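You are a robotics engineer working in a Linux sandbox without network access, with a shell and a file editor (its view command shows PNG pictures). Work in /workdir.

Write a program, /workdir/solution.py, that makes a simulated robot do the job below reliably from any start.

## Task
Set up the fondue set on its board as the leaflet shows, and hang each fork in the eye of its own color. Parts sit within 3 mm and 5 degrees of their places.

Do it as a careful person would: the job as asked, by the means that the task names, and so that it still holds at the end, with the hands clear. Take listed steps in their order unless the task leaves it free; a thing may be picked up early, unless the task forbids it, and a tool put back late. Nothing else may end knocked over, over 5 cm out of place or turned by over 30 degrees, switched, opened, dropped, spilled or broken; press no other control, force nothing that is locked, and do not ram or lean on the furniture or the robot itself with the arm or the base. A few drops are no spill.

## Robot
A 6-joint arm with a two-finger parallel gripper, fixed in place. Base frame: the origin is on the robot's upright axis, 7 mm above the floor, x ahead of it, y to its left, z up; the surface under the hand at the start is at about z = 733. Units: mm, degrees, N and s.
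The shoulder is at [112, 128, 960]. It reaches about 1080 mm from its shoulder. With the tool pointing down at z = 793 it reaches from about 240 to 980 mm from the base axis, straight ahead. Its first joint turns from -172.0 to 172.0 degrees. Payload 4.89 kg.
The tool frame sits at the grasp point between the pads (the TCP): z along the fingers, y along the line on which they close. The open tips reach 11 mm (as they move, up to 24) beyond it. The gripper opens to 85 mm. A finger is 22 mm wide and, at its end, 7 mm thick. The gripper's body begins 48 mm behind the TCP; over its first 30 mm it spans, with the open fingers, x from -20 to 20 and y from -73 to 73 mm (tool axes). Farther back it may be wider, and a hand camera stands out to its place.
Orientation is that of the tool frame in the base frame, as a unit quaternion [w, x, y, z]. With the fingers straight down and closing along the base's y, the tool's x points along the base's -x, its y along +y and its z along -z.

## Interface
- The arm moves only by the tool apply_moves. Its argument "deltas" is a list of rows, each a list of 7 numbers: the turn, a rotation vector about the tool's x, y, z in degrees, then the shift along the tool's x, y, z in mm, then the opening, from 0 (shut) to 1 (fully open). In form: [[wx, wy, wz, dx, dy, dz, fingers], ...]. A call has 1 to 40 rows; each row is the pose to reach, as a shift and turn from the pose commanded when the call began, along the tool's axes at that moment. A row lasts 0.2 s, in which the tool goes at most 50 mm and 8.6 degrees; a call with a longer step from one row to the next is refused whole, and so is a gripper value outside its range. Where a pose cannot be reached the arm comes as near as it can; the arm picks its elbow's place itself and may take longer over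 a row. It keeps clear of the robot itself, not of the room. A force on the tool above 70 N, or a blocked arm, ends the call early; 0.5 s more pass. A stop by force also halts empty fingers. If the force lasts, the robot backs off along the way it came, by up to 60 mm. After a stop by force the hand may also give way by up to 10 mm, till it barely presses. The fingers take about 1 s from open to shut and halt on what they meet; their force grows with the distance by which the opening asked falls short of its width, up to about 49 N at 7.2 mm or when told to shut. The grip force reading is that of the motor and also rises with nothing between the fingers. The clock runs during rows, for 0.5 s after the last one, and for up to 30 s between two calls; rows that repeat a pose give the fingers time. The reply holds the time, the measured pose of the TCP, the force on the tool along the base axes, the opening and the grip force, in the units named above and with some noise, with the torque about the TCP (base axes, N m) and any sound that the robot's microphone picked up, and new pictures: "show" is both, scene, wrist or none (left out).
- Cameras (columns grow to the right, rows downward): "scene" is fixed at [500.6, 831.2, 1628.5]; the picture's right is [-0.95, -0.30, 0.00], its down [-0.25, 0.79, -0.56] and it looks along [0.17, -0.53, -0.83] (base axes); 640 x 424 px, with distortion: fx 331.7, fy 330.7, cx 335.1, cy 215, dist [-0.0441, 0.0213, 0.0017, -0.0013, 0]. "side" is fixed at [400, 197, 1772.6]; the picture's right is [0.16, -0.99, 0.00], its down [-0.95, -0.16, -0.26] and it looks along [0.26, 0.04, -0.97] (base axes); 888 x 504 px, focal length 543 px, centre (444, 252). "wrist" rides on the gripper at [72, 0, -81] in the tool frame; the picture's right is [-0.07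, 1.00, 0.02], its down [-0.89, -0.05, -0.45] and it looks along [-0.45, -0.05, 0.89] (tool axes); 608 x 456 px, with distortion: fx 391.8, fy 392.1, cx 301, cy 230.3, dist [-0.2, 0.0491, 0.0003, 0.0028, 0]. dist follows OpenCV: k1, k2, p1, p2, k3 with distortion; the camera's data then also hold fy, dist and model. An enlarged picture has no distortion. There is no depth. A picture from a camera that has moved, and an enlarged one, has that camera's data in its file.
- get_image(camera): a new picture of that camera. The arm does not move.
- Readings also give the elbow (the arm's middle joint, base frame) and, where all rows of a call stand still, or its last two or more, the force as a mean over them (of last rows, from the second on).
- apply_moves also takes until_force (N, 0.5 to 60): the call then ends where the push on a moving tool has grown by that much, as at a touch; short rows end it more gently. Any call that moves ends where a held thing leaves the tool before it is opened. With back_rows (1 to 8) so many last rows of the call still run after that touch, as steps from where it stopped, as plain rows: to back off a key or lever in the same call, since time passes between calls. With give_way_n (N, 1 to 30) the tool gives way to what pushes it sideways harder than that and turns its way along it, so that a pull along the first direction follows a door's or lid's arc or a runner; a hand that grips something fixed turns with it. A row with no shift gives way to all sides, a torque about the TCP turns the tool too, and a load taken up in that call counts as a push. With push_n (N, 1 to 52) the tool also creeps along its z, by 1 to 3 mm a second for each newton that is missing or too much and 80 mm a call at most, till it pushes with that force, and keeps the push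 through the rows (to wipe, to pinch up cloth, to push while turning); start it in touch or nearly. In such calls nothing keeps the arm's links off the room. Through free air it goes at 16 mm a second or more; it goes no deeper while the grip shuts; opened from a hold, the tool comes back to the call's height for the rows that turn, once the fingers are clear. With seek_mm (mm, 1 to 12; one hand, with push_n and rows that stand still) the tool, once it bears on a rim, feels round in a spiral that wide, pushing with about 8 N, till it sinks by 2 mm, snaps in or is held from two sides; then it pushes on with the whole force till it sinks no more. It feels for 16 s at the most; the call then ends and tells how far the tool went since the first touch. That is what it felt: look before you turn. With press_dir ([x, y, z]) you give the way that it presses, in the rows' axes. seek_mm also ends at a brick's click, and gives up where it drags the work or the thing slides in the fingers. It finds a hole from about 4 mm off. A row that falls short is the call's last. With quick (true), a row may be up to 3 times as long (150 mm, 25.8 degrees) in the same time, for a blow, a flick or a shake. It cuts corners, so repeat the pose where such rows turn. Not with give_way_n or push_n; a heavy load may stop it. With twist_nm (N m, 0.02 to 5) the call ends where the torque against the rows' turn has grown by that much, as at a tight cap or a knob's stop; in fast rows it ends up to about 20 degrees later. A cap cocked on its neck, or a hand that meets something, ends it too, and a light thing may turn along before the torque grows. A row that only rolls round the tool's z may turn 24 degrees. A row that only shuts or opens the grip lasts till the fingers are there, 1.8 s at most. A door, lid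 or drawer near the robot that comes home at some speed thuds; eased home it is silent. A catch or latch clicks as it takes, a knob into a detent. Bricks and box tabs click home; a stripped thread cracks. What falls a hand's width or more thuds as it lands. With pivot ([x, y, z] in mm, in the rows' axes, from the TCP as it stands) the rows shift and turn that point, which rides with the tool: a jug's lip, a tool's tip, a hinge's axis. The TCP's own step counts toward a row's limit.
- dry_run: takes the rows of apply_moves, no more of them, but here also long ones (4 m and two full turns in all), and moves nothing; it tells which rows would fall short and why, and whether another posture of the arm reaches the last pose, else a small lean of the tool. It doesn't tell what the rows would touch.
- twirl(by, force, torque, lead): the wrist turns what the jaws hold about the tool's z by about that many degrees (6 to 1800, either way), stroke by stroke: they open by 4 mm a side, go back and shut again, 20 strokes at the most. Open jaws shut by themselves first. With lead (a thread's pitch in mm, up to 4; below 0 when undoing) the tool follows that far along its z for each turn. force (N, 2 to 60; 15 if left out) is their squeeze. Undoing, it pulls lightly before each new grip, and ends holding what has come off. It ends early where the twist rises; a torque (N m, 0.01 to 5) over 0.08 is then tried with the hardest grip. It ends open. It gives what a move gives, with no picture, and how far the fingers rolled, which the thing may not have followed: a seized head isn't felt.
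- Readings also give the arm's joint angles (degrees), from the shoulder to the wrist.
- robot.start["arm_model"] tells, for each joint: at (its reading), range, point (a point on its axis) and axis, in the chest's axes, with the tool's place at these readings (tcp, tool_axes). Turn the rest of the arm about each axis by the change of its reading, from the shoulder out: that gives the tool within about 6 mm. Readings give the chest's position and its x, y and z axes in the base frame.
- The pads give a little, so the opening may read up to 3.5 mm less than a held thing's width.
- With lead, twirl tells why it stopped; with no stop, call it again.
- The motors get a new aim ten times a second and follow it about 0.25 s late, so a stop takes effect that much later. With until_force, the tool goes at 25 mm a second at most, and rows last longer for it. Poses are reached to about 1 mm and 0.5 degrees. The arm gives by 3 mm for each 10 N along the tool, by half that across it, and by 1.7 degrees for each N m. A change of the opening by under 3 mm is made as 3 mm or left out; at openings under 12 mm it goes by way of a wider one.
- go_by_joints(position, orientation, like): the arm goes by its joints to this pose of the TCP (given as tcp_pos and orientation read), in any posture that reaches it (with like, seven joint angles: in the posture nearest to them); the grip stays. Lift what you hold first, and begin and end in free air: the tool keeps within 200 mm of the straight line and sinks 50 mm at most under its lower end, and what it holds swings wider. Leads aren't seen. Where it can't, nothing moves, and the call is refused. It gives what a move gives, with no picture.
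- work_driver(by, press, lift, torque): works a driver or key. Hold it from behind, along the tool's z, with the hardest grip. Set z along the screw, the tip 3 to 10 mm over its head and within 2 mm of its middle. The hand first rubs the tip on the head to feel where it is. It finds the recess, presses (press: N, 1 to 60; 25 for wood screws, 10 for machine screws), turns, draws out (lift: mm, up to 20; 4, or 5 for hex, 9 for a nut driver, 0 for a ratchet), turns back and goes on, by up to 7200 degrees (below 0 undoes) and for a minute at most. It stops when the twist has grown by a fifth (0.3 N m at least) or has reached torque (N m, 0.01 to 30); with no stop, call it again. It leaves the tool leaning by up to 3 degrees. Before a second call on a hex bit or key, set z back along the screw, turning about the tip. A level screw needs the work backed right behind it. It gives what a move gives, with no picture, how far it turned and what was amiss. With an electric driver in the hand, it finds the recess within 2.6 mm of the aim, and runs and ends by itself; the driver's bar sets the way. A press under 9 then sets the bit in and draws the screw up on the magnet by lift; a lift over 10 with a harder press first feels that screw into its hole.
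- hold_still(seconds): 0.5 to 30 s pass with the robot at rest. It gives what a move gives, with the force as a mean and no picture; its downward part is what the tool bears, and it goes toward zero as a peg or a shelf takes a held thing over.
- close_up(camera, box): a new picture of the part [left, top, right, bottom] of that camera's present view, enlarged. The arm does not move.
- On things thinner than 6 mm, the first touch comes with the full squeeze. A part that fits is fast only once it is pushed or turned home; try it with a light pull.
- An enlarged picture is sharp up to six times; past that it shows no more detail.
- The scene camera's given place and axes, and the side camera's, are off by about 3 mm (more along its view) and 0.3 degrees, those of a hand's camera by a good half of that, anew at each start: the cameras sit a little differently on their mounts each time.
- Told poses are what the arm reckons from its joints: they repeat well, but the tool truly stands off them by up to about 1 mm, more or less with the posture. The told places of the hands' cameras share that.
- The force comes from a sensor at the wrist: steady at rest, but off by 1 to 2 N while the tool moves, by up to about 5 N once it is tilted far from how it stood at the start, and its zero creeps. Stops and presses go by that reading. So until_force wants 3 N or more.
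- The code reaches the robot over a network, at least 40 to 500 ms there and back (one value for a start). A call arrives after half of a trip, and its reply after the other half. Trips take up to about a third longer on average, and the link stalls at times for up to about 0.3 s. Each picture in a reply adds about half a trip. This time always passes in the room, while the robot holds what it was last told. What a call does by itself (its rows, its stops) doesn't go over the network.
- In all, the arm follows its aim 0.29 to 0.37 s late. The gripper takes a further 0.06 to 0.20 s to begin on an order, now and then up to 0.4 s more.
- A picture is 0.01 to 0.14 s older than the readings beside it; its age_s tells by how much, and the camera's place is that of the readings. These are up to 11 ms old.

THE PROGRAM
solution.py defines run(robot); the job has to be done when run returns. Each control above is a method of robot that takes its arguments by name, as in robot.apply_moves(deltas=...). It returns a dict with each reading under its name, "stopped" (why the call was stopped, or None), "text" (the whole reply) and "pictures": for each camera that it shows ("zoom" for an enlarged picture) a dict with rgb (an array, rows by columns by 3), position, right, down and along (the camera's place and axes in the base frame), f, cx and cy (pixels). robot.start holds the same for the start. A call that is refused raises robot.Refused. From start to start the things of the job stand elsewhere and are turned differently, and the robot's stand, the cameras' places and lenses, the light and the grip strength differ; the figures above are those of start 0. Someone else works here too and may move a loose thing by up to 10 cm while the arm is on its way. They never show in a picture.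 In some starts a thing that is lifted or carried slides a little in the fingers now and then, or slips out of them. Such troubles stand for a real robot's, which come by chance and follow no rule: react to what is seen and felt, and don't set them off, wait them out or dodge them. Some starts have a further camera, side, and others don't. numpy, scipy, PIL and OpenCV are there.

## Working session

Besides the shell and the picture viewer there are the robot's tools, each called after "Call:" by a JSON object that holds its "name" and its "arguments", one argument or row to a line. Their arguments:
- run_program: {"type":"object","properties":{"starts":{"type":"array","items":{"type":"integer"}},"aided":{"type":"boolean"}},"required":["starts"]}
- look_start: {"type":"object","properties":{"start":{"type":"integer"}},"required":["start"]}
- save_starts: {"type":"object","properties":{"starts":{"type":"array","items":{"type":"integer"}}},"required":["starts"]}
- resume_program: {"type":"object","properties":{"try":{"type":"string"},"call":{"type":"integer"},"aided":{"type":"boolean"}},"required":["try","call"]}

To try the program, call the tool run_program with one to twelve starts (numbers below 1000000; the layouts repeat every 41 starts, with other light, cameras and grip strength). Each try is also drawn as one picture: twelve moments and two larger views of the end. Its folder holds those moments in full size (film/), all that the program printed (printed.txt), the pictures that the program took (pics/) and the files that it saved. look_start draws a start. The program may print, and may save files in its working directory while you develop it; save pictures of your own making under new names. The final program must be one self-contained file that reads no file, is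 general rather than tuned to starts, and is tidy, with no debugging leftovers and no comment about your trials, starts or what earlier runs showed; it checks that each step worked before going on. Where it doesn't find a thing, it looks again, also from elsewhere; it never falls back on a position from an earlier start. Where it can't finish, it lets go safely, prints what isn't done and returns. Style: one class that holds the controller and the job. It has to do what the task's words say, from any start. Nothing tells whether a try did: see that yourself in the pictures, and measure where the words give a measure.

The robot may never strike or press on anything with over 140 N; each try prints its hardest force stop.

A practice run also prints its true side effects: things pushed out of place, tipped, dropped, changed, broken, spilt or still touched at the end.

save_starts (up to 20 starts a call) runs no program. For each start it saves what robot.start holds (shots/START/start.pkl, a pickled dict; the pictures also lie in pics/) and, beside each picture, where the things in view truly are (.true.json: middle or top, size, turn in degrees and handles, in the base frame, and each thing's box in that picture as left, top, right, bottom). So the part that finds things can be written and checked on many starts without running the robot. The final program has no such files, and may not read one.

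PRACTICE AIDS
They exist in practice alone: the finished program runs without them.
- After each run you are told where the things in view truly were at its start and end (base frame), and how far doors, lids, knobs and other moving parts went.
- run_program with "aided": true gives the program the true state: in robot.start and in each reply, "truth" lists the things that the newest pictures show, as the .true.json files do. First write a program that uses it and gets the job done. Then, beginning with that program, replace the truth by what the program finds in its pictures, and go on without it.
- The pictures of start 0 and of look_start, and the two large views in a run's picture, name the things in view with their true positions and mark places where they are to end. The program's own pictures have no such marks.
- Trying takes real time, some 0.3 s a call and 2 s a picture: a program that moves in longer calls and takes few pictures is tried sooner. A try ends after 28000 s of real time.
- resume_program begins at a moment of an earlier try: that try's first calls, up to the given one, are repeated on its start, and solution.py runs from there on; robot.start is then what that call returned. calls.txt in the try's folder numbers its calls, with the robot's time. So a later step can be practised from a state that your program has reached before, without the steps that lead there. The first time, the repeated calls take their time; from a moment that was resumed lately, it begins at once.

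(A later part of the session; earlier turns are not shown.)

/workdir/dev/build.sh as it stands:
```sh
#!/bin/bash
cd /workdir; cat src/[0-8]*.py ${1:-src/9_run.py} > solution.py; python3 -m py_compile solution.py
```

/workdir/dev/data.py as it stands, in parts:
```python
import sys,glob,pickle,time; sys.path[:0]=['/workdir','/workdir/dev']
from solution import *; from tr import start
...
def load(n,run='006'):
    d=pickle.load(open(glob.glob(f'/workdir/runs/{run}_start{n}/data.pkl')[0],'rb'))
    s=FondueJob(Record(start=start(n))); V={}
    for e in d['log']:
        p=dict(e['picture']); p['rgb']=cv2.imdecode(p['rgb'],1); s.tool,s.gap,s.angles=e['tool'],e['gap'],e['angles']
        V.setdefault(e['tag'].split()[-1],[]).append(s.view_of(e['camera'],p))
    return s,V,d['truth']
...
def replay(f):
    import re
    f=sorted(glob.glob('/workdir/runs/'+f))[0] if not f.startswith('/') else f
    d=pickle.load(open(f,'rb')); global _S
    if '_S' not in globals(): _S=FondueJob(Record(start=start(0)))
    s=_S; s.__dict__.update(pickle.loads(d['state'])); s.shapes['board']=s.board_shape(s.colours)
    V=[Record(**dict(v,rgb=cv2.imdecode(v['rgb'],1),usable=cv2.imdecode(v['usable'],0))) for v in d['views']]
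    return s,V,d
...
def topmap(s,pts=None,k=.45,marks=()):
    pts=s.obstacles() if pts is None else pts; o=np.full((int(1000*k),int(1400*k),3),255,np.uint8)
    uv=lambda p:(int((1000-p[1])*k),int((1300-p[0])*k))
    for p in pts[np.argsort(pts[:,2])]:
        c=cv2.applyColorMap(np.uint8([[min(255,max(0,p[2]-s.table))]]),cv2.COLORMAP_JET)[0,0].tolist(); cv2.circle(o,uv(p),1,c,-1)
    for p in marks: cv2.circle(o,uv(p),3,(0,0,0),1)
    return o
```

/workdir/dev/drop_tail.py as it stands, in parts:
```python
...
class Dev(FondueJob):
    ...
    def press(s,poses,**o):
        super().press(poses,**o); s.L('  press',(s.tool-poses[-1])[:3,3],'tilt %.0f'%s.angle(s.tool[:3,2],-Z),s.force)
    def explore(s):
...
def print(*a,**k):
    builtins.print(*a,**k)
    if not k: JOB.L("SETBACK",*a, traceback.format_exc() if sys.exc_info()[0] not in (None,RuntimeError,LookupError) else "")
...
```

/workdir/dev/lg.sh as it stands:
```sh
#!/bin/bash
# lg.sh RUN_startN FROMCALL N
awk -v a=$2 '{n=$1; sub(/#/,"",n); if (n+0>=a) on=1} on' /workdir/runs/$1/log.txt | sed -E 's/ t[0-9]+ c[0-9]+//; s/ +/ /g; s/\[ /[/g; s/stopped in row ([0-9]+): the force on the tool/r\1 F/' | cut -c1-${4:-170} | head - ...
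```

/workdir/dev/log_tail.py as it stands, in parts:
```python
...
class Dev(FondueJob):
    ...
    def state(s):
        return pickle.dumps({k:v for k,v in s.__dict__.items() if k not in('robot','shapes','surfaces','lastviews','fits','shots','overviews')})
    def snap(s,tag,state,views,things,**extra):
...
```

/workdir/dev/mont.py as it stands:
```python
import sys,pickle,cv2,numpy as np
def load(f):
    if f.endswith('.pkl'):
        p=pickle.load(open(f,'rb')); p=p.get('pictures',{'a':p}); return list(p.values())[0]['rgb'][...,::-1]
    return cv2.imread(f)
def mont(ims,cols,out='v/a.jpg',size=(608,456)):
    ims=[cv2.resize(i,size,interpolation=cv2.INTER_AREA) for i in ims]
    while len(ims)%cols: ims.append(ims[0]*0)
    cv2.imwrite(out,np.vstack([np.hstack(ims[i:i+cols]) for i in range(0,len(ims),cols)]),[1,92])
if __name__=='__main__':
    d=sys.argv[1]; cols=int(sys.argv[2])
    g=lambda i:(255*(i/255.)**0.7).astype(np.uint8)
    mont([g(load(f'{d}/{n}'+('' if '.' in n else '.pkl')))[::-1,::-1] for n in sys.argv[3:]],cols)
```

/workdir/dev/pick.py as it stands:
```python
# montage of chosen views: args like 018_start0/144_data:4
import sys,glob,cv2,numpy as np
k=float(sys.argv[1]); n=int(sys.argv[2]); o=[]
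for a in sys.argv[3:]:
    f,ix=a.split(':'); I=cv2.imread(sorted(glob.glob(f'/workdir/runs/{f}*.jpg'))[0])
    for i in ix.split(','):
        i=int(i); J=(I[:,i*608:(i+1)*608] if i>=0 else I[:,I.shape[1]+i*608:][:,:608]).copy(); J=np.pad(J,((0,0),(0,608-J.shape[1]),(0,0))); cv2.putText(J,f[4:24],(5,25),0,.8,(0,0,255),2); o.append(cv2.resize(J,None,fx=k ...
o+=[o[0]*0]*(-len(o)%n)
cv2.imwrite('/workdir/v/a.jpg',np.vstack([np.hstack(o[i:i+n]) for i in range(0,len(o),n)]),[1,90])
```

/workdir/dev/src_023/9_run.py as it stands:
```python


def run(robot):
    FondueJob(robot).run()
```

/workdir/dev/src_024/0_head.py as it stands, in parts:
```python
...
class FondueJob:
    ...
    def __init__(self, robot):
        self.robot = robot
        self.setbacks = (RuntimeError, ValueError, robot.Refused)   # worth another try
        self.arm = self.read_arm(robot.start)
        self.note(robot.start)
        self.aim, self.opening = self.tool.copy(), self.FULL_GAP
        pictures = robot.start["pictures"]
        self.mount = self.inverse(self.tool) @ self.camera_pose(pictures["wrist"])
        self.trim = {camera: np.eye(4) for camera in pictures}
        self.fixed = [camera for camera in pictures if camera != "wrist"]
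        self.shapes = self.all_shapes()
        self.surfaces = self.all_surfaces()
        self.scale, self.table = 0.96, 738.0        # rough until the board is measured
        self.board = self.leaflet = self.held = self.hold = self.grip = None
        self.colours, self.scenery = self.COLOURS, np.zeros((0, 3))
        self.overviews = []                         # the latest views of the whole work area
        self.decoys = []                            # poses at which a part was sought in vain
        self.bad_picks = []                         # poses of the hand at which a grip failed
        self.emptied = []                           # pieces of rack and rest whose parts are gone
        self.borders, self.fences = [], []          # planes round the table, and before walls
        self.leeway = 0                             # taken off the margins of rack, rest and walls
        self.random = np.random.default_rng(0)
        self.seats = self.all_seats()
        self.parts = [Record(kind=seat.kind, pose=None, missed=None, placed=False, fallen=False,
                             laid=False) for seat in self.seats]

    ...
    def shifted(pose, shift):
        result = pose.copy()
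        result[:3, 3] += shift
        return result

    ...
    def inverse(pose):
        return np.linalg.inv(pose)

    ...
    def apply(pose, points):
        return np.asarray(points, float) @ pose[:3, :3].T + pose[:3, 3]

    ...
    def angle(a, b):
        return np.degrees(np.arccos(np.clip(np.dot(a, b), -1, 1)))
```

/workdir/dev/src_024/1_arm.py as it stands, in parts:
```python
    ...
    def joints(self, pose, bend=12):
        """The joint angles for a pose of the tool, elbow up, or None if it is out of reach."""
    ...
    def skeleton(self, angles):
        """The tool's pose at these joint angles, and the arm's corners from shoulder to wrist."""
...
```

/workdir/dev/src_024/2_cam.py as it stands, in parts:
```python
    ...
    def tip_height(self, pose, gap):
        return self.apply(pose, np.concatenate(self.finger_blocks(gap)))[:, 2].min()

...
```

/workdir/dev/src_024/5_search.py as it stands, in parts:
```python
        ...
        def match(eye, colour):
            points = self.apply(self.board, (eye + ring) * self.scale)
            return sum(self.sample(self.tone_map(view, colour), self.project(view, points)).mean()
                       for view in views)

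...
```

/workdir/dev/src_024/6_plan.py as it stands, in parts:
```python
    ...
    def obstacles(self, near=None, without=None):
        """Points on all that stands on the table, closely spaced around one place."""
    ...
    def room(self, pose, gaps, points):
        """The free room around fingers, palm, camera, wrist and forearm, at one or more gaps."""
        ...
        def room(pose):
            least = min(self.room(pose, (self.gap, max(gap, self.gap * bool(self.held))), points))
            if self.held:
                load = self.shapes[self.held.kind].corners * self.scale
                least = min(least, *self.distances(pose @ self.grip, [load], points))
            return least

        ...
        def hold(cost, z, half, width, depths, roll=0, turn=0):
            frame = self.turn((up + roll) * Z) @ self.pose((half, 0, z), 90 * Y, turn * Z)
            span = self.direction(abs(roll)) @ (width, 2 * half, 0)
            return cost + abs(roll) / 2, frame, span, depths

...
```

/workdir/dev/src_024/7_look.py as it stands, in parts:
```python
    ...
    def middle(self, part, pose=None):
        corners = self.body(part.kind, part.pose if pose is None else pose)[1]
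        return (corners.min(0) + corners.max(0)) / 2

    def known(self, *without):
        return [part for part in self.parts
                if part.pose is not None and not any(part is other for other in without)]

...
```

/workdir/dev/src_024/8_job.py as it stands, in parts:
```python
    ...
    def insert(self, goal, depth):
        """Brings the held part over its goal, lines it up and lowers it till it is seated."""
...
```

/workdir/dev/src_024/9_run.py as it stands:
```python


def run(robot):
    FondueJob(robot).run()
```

```bash
cd /workdir && grep -B3 "did not close" runs/025_start{9,31,32,24}/log.txt | grep -E "plan .* cost|take" | sed -E 's/runs.025_//; s/.log.txt//; s/ t[0-9]+ c[0-9]+//; s/ +/ /g; s/\[ /[/g' | cut -c1-150 | head -24
```

```text
start9-#186 plan leg cost 12/56 tilt 0 gap 36
start9-#197 take [94.5] err[11.8 -10.6 0.6] tilt 89.9/90 yaw 141/139 gap 0.0/22.2 [0. -0.4 -0.4]
start9-#379 plan leg cost 31/101 tilt 16 gap 82
start9-#390 take [91.9] err[-7. -9.4 0.7] tilt 89.7/90 yaw 1/-1 gap 0.0/74.1 [0.6 -0.4 0.4]
start31-#209 plan leg cost 10/94 tilt 0 gap 37
start31-#220 take [92.4] err[4.9 -4.3 0.3] tilt 90.0/90 yaw -30/-18 gap 0.0/23.3 [0.5 0.1 -0.1]
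start31-#325 plan leg cost 9/70 tilt 5 gap 37
start31-#336 take [99.6] err[19.6 -20.3 0.5] tilt 89.8/90 yaw 125/104 gap 0.0/23.3 [0.7 -0.5 -0.3]
start31-#381 plan leg cost 39/123 tilt 0 gap 27
start31-#392 take [98.1] err[1.3 -6.6 1.3] tilt 90.0/90 yaw 103/102 gap 0.0/23.3 [0.5 0.1 0.2]
start31-#425 plan leg cost 9/67 tilt 5 gap 37
start31-#436 take [92.5] err[3.7 -14.5 1.3] tilt 89.6/90 yaw 102/105 gap 0.0/23.3 [0.8 0.3 0.1]
start31-#1182 plan yellow fork cost 24/73 tilt 2 gap 17
start31-#1190 take [84.2] err[1.1 -0.2 1.3] tilt 97.3/95 yaw -17/-31 gap 0.0/2.9 [0.3 -0.3 1.3]
start32-#201 plan leg cost 10/44 tilt 0 gap 38
start32-#212 take [95.9] err[-1.1 3. 0.3] tilt 90.3/90 yaw 76/74 gap 0.0/23.7 [-0.2 -0.5 -0.2]
start32-#233 plan leg cost 14/48 tilt 0 gap 38
start32-#241 take [97.3] err[-5.7 -12.2 0.3] tilt 90.1/90 yaw 74/70 gap 0.0/23.7 [-0.4 0.2 -0.5]
start24-#63 plan cover cost 3/22 tilt 5 gap 64
start24-#74 take [95.8] err[-1.2 64.3 0.8] tilt 0.0/0 yaw 0/32 gap 0.0/50.0 [-0.2 -0. 0.7]
start24-#528 plan green fork cost 24/91 tilt 1 gap 17
start24-#536 take [87.4] err[-0.5 -0.6 1.7] tilt 90.5/90 yaw 157/157 gap 0.0/2.8 [0.3 0.2 0.3]
start24-#557 plan green fork cost 49/142 tilt 0 gap 17
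start24-#568 take [91.5] err[-1.6 -0.8 1.5] tilt 90.3/90 yaw 157/157 gap 0.0/2.8 [0.8 -0.2 0. ]
```

```bash
cd /workdir && export OMP_NUM_THREADS=1 OPENBLAS_NUM_THREADS=1 && dev/build.sh dev/off_tail.py; grep -h -E "take .* gap [0-9.]+/(2\.[6-9]|3\.0) " runs/0*/log.txt | sed -E 's/.*gap/gap/' | awk '{print $2}' | tr '\n' ' '; echo; cat > /tmp/b.py <<'E'
import sys,re; sys.path.insert(0,'/workdir/dev')
from data import *
rows=[]
for f in sorted(glob.glob('/workdir/runs/0[12]*/*take_leg.pkl')):
    if f<'/workdir/runs/019': continue
    d=pickle.load(open(f,'rb')); st=pickle.loads(d['state']); n=int(f.split('/')[-1].split('_')[0])
    line=[l for l in open(f.rsplit('/',1)[0]+'/log.txt') if l.startswith(f'#{n} ') and ' take ' in l][0]
    g,w=map(float,re.findall(r'gap (\S+)/(\S+)',line)[0]); tilt=float(re.findall(r'tilt (\S+)/',line)[0])
    if tilt<45 or w<10 or g<0: continue
    s,V,d=replay(f); p=min((p for p in s.known() if p.kind=='leg'),key=lambda p:np.linalg.norm(s.middle(p)-s.tool[:3,3]))
    pick=s.hold.pick if g>5 else (st.get('bad_picks') or st['misses'])[-1]
    top=s.middle(p)[2]+2.8
    rows.append((round(top-s.tip_height(s.tool,w),1),round(top-s.tip_height(pick,w),1),round(s.angle(s.tool[:3,2],-Z)),round(top-s.table),round(tilt),g,w,f[14:-13]))
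for r in sorted(rows): print(*r)
E
python3 /tmp/b.py; grep -B12 "left the tool" runs/02[034]*/log.txt | grep -E "plan .* cost|left the tool" | sed -E 's/runs.//; s/.log.txt//; s/ t[0-9]+ c[0-9]+//; s/: the held.*one//; s/ +/ /g' | grep -B1 "stop stopped" | grep -v "^--" | cut -c1-110 | head -40
```

```text
0.0/2.9 3.2/2.9 3.1/2.8 0.0/2.8 0.0/2.8 3.1/2.9 0.0/2.9 3.2/3.0 
020_start12-#318 plan yellow fork cost 6/14 tilt 40 gap 26
020_start12: #330 stop stopped in row 10 [-0.7, 0.2, -0.5] gap 0.0 tcp [695.9, 37.2, 1002.1]
020_start12-#384 plan red fork cost 2/10 tilt 40 gap 26
020_start12: #396 stop stopped in row 16 [-0.7, 0.0, -0.5] gap 0.0 tcp [793.6, 7.2, 1001.3]
020_start18-#212 plan ring cost 0/2 tilt 0 gap 19
020_start18: #224 stop stopped in row 5 [0.2, 0.3, -0.8] gap 0.0 tcp [407.4, -576.4, 903.6]
020_start18-#370 plan green fork cost 14/21 tilt 19 gap 27
020_start18: #390 stop stopped in row 14 [0.8, -0.9, -0.3] gap 0.0 tcp [480.7, -426.5, 945.5]
020_start22-#251 plan lid cost 0/0 tilt 0 gap 40
020_start22: #262 stop stopped in row 4 [-0.3, -0.8, 0.0] gap 0.0 tcp [630.0, 626.0, 829.7]
020_start3-#33 plan cup cost 22/24 tilt 10 gap 66
020_start3: #41 stop stopped in row 4 [-0.7, -0.2, -0.4] gap 17.8 tcp [692.2, 521.7, 817.9]
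020_start3-#243 plan lid cost 15/16 tilt 25 gap 39
020_start3: #255 stop stopped in row 4 [0.3, 1.4, -0.1] gap 0.0 tcp [879.2, 547.7, 912.2]
020_start3-#343 plan blue fork cost 2/16 tilt 40 gap 27
020_start3: #354 stop stopped in row 11 [-0.1, 1.5, 0.0] gap 0.0 tcp [694.7, 88.4, 1006.4]
023_start21-#226 plan lid cost 0/2 tilt 0 gap 39
023_start21: #238 stop stopped in row 9 [-0.4, -0.1, 0.1] gap 0.0 tcp [826.5, 422.9, 975.5]
023_start29-#84 plan leg cost 0/5 tilt 0 gap 37
023_start29: #95 stop stopped in row 4 [0.4, 0.1, -1.3] gap 0.0 tcp [747.6, -156.0, 847.7]
024_start11-#167 plan ring cost 0/1 tilt 0 gap 19
024_start11: #178 stop stopped in row 6 [-0.4, 0.2, 0.2] gap 0.0 tcp [875.1, -118.9, 898.3]
024_start2-#180 plan ring cost 0/1 tilt 0 gap 19
024_start2: #188 stop stopped in row 4 [0.3, 0.2, 0.2] gap 0.0 tcp [784.3, -82.0, 805.3]
024_start38-#125 plan leg cost 0/9 tilt 0 gap 37
024_start38: #137 stop stopped in row 19 [0.2, 0.1, -0.6] gap 0.0 tcp [801.7, 384.2, 884.5]
024_start38-#207 plan leg cost 6/16 tilt 40 gap 37
024_start38: #216 stop stopped in row 6 [0.9, -0.1, 0.3] gap 0.0 tcp [729.3, -61.4, 874.4]Traceback (most recent call last):
  File "/tmp/b.py", line 10, in <module>
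    s,V,d=replay(f); p=min((p for p in s.known() if p.kind=='leg'),key=lambda p:np.linalg.norm(s.middle(p)-s.tool[:3,3]))
          ~~~~~~^^^
  File "/workdir/dev/data.py", line 32, in replay
    if '_S' not in globals(): _S=FondueJob(Record(start=start(0)))
                                 ~~~~~~~~~^^^^^^^^^^^^^^^^^^^^^^^^
  File "/workdir/solution.py", line 31, in __init__
    self.setbacks = (RuntimeError, ValueError, robot.Refused)   # worth another try
                                               ^^^^^^^^^^^^^
AttributeError: 'types.SimpleNamespace' object has no attribute 'Refused'
```

```bash
cd /workdir && export OMP_NUM_THREADS=1 OPENBLAS_NUM_THREADS=1 && sed -i 's/Record(start=start(0))/Record(start=start(0),Refused=KeyError)/; s/Record(start=start(n))/Record(start=start(n),Refused=KeyError)/' dev/data.py && sed -i "s/if k not in('robot',/if k not in('robot','setbacks',/" dev/log_tail.py && python3 /tmp/b.py 2>&1 | tail -40
```

```text
Traceback (most recent call last):
  File "/tmp/b.py", line 6, in <module>
    d=pickle.load(open(f,'rb')); st=pickle.loads(d['state']); n=int(f.split('/')[-1].split('_')[0])
                                    ~~~~~~~~~~~~^^^^^^^^^^^^
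AttributeError: Can't get attribute 'Refused' on <module '__main__' from '/tmp/b.py'>
```

```bash
cd /workdir && export OMP_NUM_THREADS=1 OPENBLAS_NUM_THREADS=1 && echo "import __main__; __main__.Refused=KeyError" >> dev/data.py && python3 /tmp/b.py 2>&1 | tail -40
```

```text
-8.3 3.3 16 6 90 25.2 75.2 019_start10/273
-6.5 3.5 16 6 90 0.0 74.1 025_start9/390
-5.2 -3.3 2 18 103 0.0 22.4 025_start8/203
-1.7 -1.6 38 36 112 22.5 22.8 019_start2/277
-0.3 3.3 15 6 90 67.2 75.2 019_start10/301
-0.2 -0.3 5 16 105 22.4 22.4 019_start8/190
-0.1 0.1 31 15 76 22.4 22.6 019_start7/201
0.7 3.2 5 21 90 0.0 23.3 025_start31/336
0.9 3.4 20 6 90 69.6 77.5 025_start31/248
1.2 3.3 0 6 90 0.0 22.2 025_start9/197
1.2 3.3 0 6 90 0.0 23.3 025_start31/220
1.3 3.3 0 22 90 0.0 23.7 025_start32/241
1.4 3.4 0 22 90 0.0 23.7 025_start32/212
1.6 3.3 0 22 90 0.0 23.3 025_start31/392
1.7 3.5 5 22 90 0.0 23.3 025_start31/436
2.7 3.3 40 21 90 22.0 22.2 025_start24/292
2.8 3.3 5 6 90 74.9 75.2 019_start10/251
2.8 3.3 45 6 90 22.1 22.2 025_start9/468
2.9 3.3 35 6 90 22.4 22.4 019_start8/208
3.0 3.3 40 6 90 22.4 22.6 019_start10/319
3.1 3.2 35 6 90 22.4 22.6 025_start28/215
3.1 3.3 5 6 90 73.6 74.1 025_start9/172
3.1 3.3 35 6 90 23.6 23.7 025_start32/302
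3.1 3.3 45 5 90 22.8 22.8 019_start2/295
3.3 3.3 35 6 90 22.8 22.8 019_start2/184
3.4 3.3 35 6 90 22.8 22.9 022_start20/170
3.4 3.3 35 6 90 23.2 23.3 025_start31/487
3.4 3.3 45 6 90 22.1 22.2 025_start9/436
3.5 3.2 35 6 90 22.1 22.2 025_start9/249
3.7 3.3 35 6 90 23.2 23.3 025_start31/269
3.7 3.5 1 21 90 22.4 22.6 024_start38/196
3.8 3.3 15 6 90 22.4 22.6 025_start10/187
3.8 4.5 3 6 89 73.9 74.1 025_start9/228
3.9 3.3 40 6 90 22.4 22.6 024_start38/214
3.9 3.5 1 22 90 23.6 23.7 025_start32/281
3.9 4.3 35 6 90 22.4 22.6 025_start10/205
4.3 4.3 40 21 90 22.0 22.2 025_start24/322
4.3 4.5 30 20 90 22.4 22.6 019_start7/150
4.6 3.5 1 22 90 23.2 23.3 025_start31/467
8.9 9.3 43 14 103 22.4 22.4 019_start8/263
```

```bash
cd /workdir && export OMP_NUM_THREADS=1 OPENBLAS_NUM_THREADS=1 && cat > /tmp/b.py <<'E'
import sys,re; sys.path.insert(0,'/workdir/dev')
from data import *
for lf in sorted(glob.glob('/workdir/runs/0[12]*/log.txt')):
  for line in open(lf):
    m=re.match(r'#(\d+) .* take .*gap (\S+)/(2\.[6-9]|3\.0) ',line)
    if not m: continue
    f=glob.glob(lf[:-7]+'%03d_take*.pkl'%int(m[1]))[0]; s,V,d=replay(f); st=pickle.loads(d['state']); k=f.split('take_')[1][:-4].replace('_',' ')
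    p=[p for p in s.known() if p.kind==k][0]; g=float(m[2])
    pick=s.hold.pick if g>1 else (st.get('bad_picks') or st['misses'])[-1]
    loc=s.apply(s.inverse(p.pose),s.apply(pick,24.6*Z)); top=s.apply(p.pose,loc[2]*Z)[2]+1.4
    print(f[14:-4],g,'along %.0f'%loc[2],'depth %.1f now %.1f'%(top-s.tip_height(pick,3),top-s.tip_height(s.tool,3)),'tilt %.0f'%s.angle(pick[:3,2],-Z),'h %.0f'%(top-s.table))
E
python3 /tmp/b.py; dev/lg.sh 025_start31 880 60 175 | grep -v -E "examine|track|stop r" | head -40; python3 dev/pick.py 0.8 3 025_start24/528_find:0,1 025_start24/601_find:1 025_start8/192_find:1 025_start8/242_find:1 025_start8/254_find:1
```

```text
020_start12/440_take_red_fork 0.0 along -52 depth 4.2 now 3.4 tilt 2 h 25
020_start12/468_take_red_fork 3.2 along -45 depth 4.2 now 4.0 tilt 20 h 24
022_start16/539_take_red_fork 3.1 along -31 depth 3.7 now 3.7 tilt 9 h 11
025_start24/536_take_green_fork 0.0 along -28 depth 3.8 now 4.1 tilt 1 h 21
025_start24/568_take_green_fork 0.0 along -28 depth 3.8 now 1.8 tilt 0 h 21
025_start31/898_take_green_fork 3.1 along -36 depth 5.0 now 5.2 tilt 26 h 17
025_start31/1190_take_yellow_fork 0.0 along -53 depth 3.4 now 3.5 tilt 2 h 26
025_start32/505_take_blue_fork 3.2 along -52 depth 2.8 now 3.1 tilt 3 h 25
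#884 press [-0.1 -0.2 -7.3] tilt 10 [-2.8 -0.1 4.9]
#885 drag True [30. 0. 0.]
#891 FIND green fork err[-0.4 0.2 1.9] tilt 95.5/95 yaw 91/-88
#891 plan green fork None
#891 lay aside
#891 plan green fork cost 34/72 tilt 26 gap 17
#898 take [91.3] err[-0.4 0.1 1.9] tilt 95.5/95 yaw 92/-88 gap 3.1/2.9 [0.7 0.3 -0.2]
#903 put down tilt 90 [454.4 -506.9 743.3]
#909 FIND green fork err[-0.2 0.1 0.8] tilt 90.0/90 yaw 40/-140
#909 plan green fork cost 17/22 tilt 35 gap 27
#919 take [91.1] err[0.6 0.1 0.8] tilt 90.0/90 yaw 40/-141 gap 12.4/12.6 [0.7 0.1 -0.6]
#923 held slid 0.7 [89, 77, 69, 65, 68, 45] prior err[-0.2 -0.1 -0.2] tilt 0.2/1 yaw 57/-123 post err[0.1 -0.1 -0.1] tilt 0.5/1 yaw 57/-123
#929 lower short 0.5 xy [0.4 -0.6] F [-0.2 -0.2 2.7]
#939 FIND yellow fork err[0.7 0.4 1. ] tilt 88.9/90 yaw -18/-18
#939 plan yellow fork cost 17/25 tilt 14 gap 27
#946 take [92.1] err[0.6 0.5 1. ] tilt 88.9/90 yaw -18/-18 gap 12.4/12.6 [-0.3 -0.6 0.3]
#950 held slid 1.0 [86, 81, 78, 79, 67, 53] prior err[-0.8 -0.1 -1.2] tilt 0.2/1 yaw 57/57 post err[-0.6 -0.8 -1.1] tilt 0.1/1 yaw 57/57
#955 lower short 28.4 xy [-0.1 -0.4] F [0.7 -1. 1.8]
#958 held slid 0.5 [88, 77, 75, 75, 65, 52] prior err[-0.2 0.1 -1.1] tilt 0.1/1 yaw 56/56 post err[0.1 -0.1 -0.9] tilt 0.2/1 yaw 56/56
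#963 lower short 26.8 xy [0.1 -0.1] F [0.9 -0.8 1. ]
#964 press [0.2 0. -0.9] tilt 75 [0.9 -1. 1.3]
#965 lower short 25.8 xy [0. 0.] F [1.1 -1. 1.4]
#968 held slid 1.5 [78, 83, 72, 72, 72, 51] prior err[-0.1 -0.6 -1. ] tilt 0.3/1 yaw 57/57 post err[0.9 -0.8 -0.7] tilt 0.6/1 yaw 57/57
#973 lower short 31.4 xy [-0.1 -0.4] F [1. -0.5 1.8]
#973 SETBACK yellow fork: it did not go into its place 
#978 put down tilt 89 [830.2 -203.2 754.1]
#989 FIND yellow fork err[0.9 0.7 0.8] tilt 90.0/90 yaw -18/-18
#999 FIND yellow fork err[0.9 0.7 0.7] tilt 89.8/90 yaw -18/-18
#999 plan yellow fork cost 42/49 tilt 15 gap 27
#1006 take [91.2] err[0.8 0.8 0.7] tilt 89.8/90 yaw -18/-18 gap 12.4/12.6 [-0. -0.6 0.5]
#1010 held slid 2.6 [85, 73, 79, 79, 60, 45] prior err[-1.6 0.9 -1.6] tilt 0.4/1 yaw 57/57 post err[-0.7 -0.1 -1.3] tilt 1.3/1 yaw 57/57
#1013 held slid 0.2 [83, 93] prior err[-0.8 -0.4 -0.9] tilt 0.4/1 yaw 56/57 post err[-0.8 -0.4 -0.8] tilt 0.4/1 yaw 56/57
#1018 lower short 31.5 xy [-0.3 0.4] F [0.8 -0.5 1.6]
#1021 held slid 0.3 [80, 90] prior err[-0.5 -0.5 -1. ] tilt 0.1/1 yaw 56/56 post err[-0.3 -0.7 -1. ] tilt 0.2/1 yaw 56/56
#1026 lower short 31.4 xy [0.1 0.3] F [1.4 -0.3 1.5]
#1027 press [0. 0. 0.1] tilt 76 [1.4 -0.3 1.5]
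#1028 lower short 31.5 xy [0. 0.] F [1.5 -0.5 1.6]
#1031 held slid 0.2 [84, 91] prior err[-0.7 -0.6 -0.8] tilt 0.5/0 yaw 56/57 post err[-0.5 -0.4 -0.8] tilt 0.4/0 yaw 56/57
#1036 lower short 31.8 xy [-0.2 0.4] F [0.8 -0.7 1.4]
#1036 SETBACK yellow fork: it did not go into its place 
```

View /workdir/v/a.jpg

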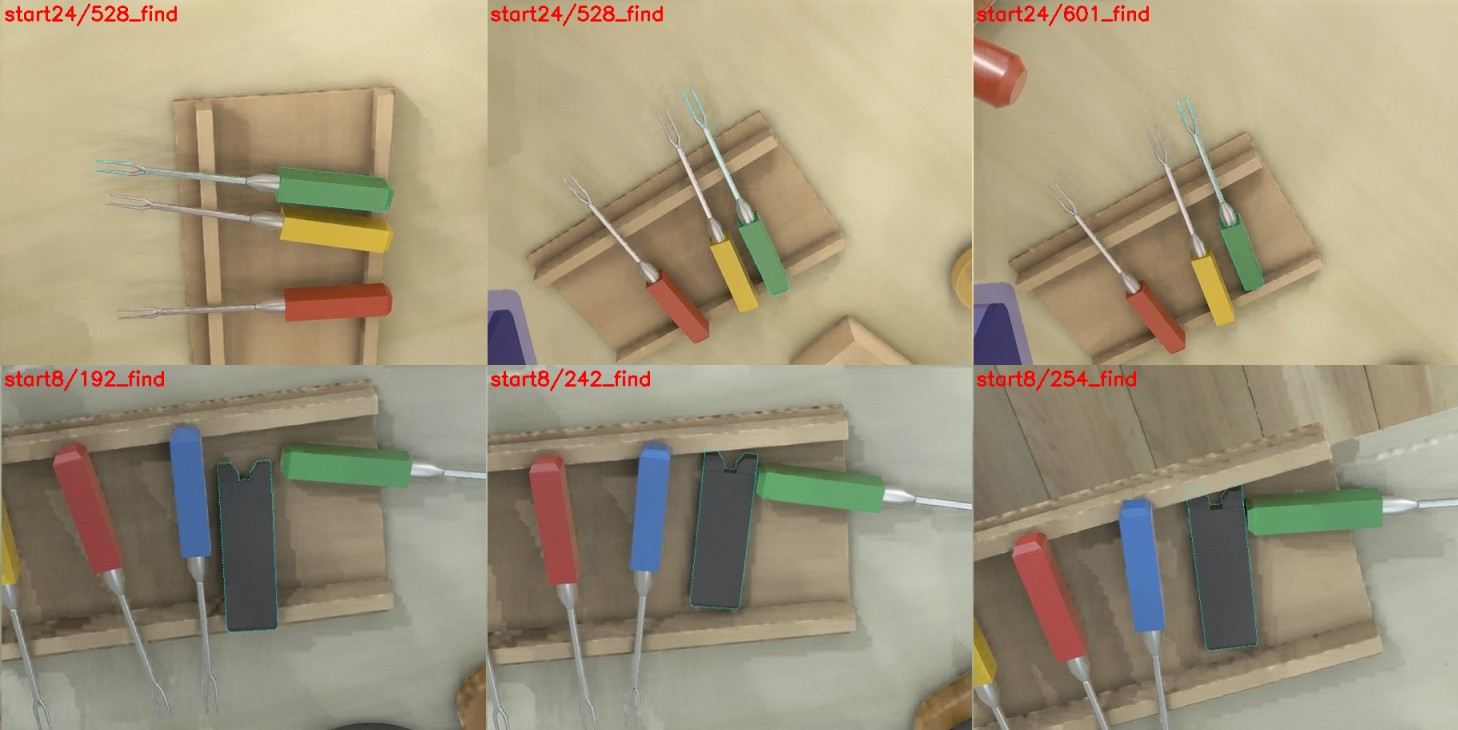

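```bash
cd /workdir && export OMP_NUM_THREADS=1 OPENBLAS_NUM_THREADS=1 && cat > /tmp/b.py <<'E'
import sys,re; sys.path.insert(0,'/workdir/dev')
from data import *
for n in ('950','1013'):
    s,V,d=replay(f'025_start31/{n}_held*.pkl'); seat=[x for x in s.seats if x.kind==s.held.kind][0]
    G=s.hold.goal@s.inverse(s.grip); pts=s.obstacles(G[:3,3],s.held)
    for h in (31,0): print(np.array(list(s.room(s.shifted(G,h*Z),s.gap,pts))).round(),s.joints(s.shifted(G,h*Z)).round())
    print(G.round(2),s.table,s.skeleton(s.joints(s.shifted(G,31*Z)))[1].round())
m=topmap(s,marks=s.skeleton(s.joints(G))[1]); 
fs=sorted(glob.glob('/workdir/runs/025_start31/film/*')); print(fs[-3:])
cv2.imwrite('/workdir/v/a.jpg',np.hstack([cv2.resize(v.rgb[...,::-1],(480,360)) for v in V]))
E
python3 /tmp/b.py; grep -E "plan yellow|lower" runs/025_start31/log.txt | tail -22 | cut -c1-90 | sed -E 's/ t[0-9]+ c[0-9]+//; s/ +/ /g; s/xy.*//' | tr '\n' ';'
```

```text
[ 21.  21.  29.  29.  58.  58.  29.  63.  75.  56.  69.  56.  64. 158. 201.] [-76.  45. 144. 259.  49. -13.]
[  5.   5.  10.  10.   7.   7.   8.   8.  21.  48.  48.  41.  33. 127.  85.] [-76.  52. 142. 264.  49. -13.]
[[  -0.22    0.55    0.81  451.34]
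 [   0.14    0.83   -0.53 -363.32]
 [  -0.97    0.     -0.26  871.13]
 [   0.      0.      0.      1.  ]] 736.3962139621427 [[ 190.   32.  960.]
 [ 263. -262. 1258.]
 [ 133. -294. 1258.]
 [ 118. -233.  871.]
 [ 248. -201.  871.]
 [ 256. -235.  965.]]
[ 23.  23.  31.  30.  60.  60.  30.  65.  76.  57.  70.  55.  60. 154. 196.] [-77.  47. 144. 261.  48. -13.]
[  6.   6.  10.  10.   7.   7.   8.   8.  21.  48.  49.  37.  29. 123.  80.] [-77.  53. 142. 266.  48. -13.]
[[  -0.2     0.55    0.81  449.75]
 [   0.14    0.84   -0.53 -362.12]
 [  -0.97    0.01   -0.24  871.09]
 [   0.      0.      0.      1.  ]] 736.3962139621427 [[ 191.   31.  960.]
 [ 262. -269. 1252.]
 [ 131. -300. 1252.]
 [ 115. -233.  866.]
 [ 246. -202.  866.]
 [ 253. -234.  961.]]
['/workdir/runs/025_start31/film/09_2851s.png', '/workdir/runs/025_start31/film/10_3902s.png', '/workdir/runs/025_start31/film/11_4512s.png']
#965 lower short 25.8 ;#973 lower short 31.4 ;#999 plan yellow fork cost 42/49 tilt 15 gap 27;#1018 lower short 31.5 ;#1026 lower short 31.4 ;#1028 lower short 31.5 ;#1036 lower short 31.8 ;#1062 plan yellow fork cost 69/80 tilt 21 gap 27;#1084 lower short 38.8 ;#1092 lower short 38.6 ;#1094 lower short 36.7 ;#1099 lower short 38.5 ;#1125 plan yellow fork cost 93/106 tilt 21 gap 27;#1141 lower short 35.5 ;#1149 lower short 35.8 ;#1151 lower short 34.9 ;#1156 lower short 36.4 ;#1182 plan yellow fork None;#1182 plan yellow fork cost 24/73 tilt 2 gap 17;#1211 plan yellow fork cost 105/115 tilt 36 gap 27;#1228 lower short -0.3 ;#1380 lower short 0.7 ;
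```

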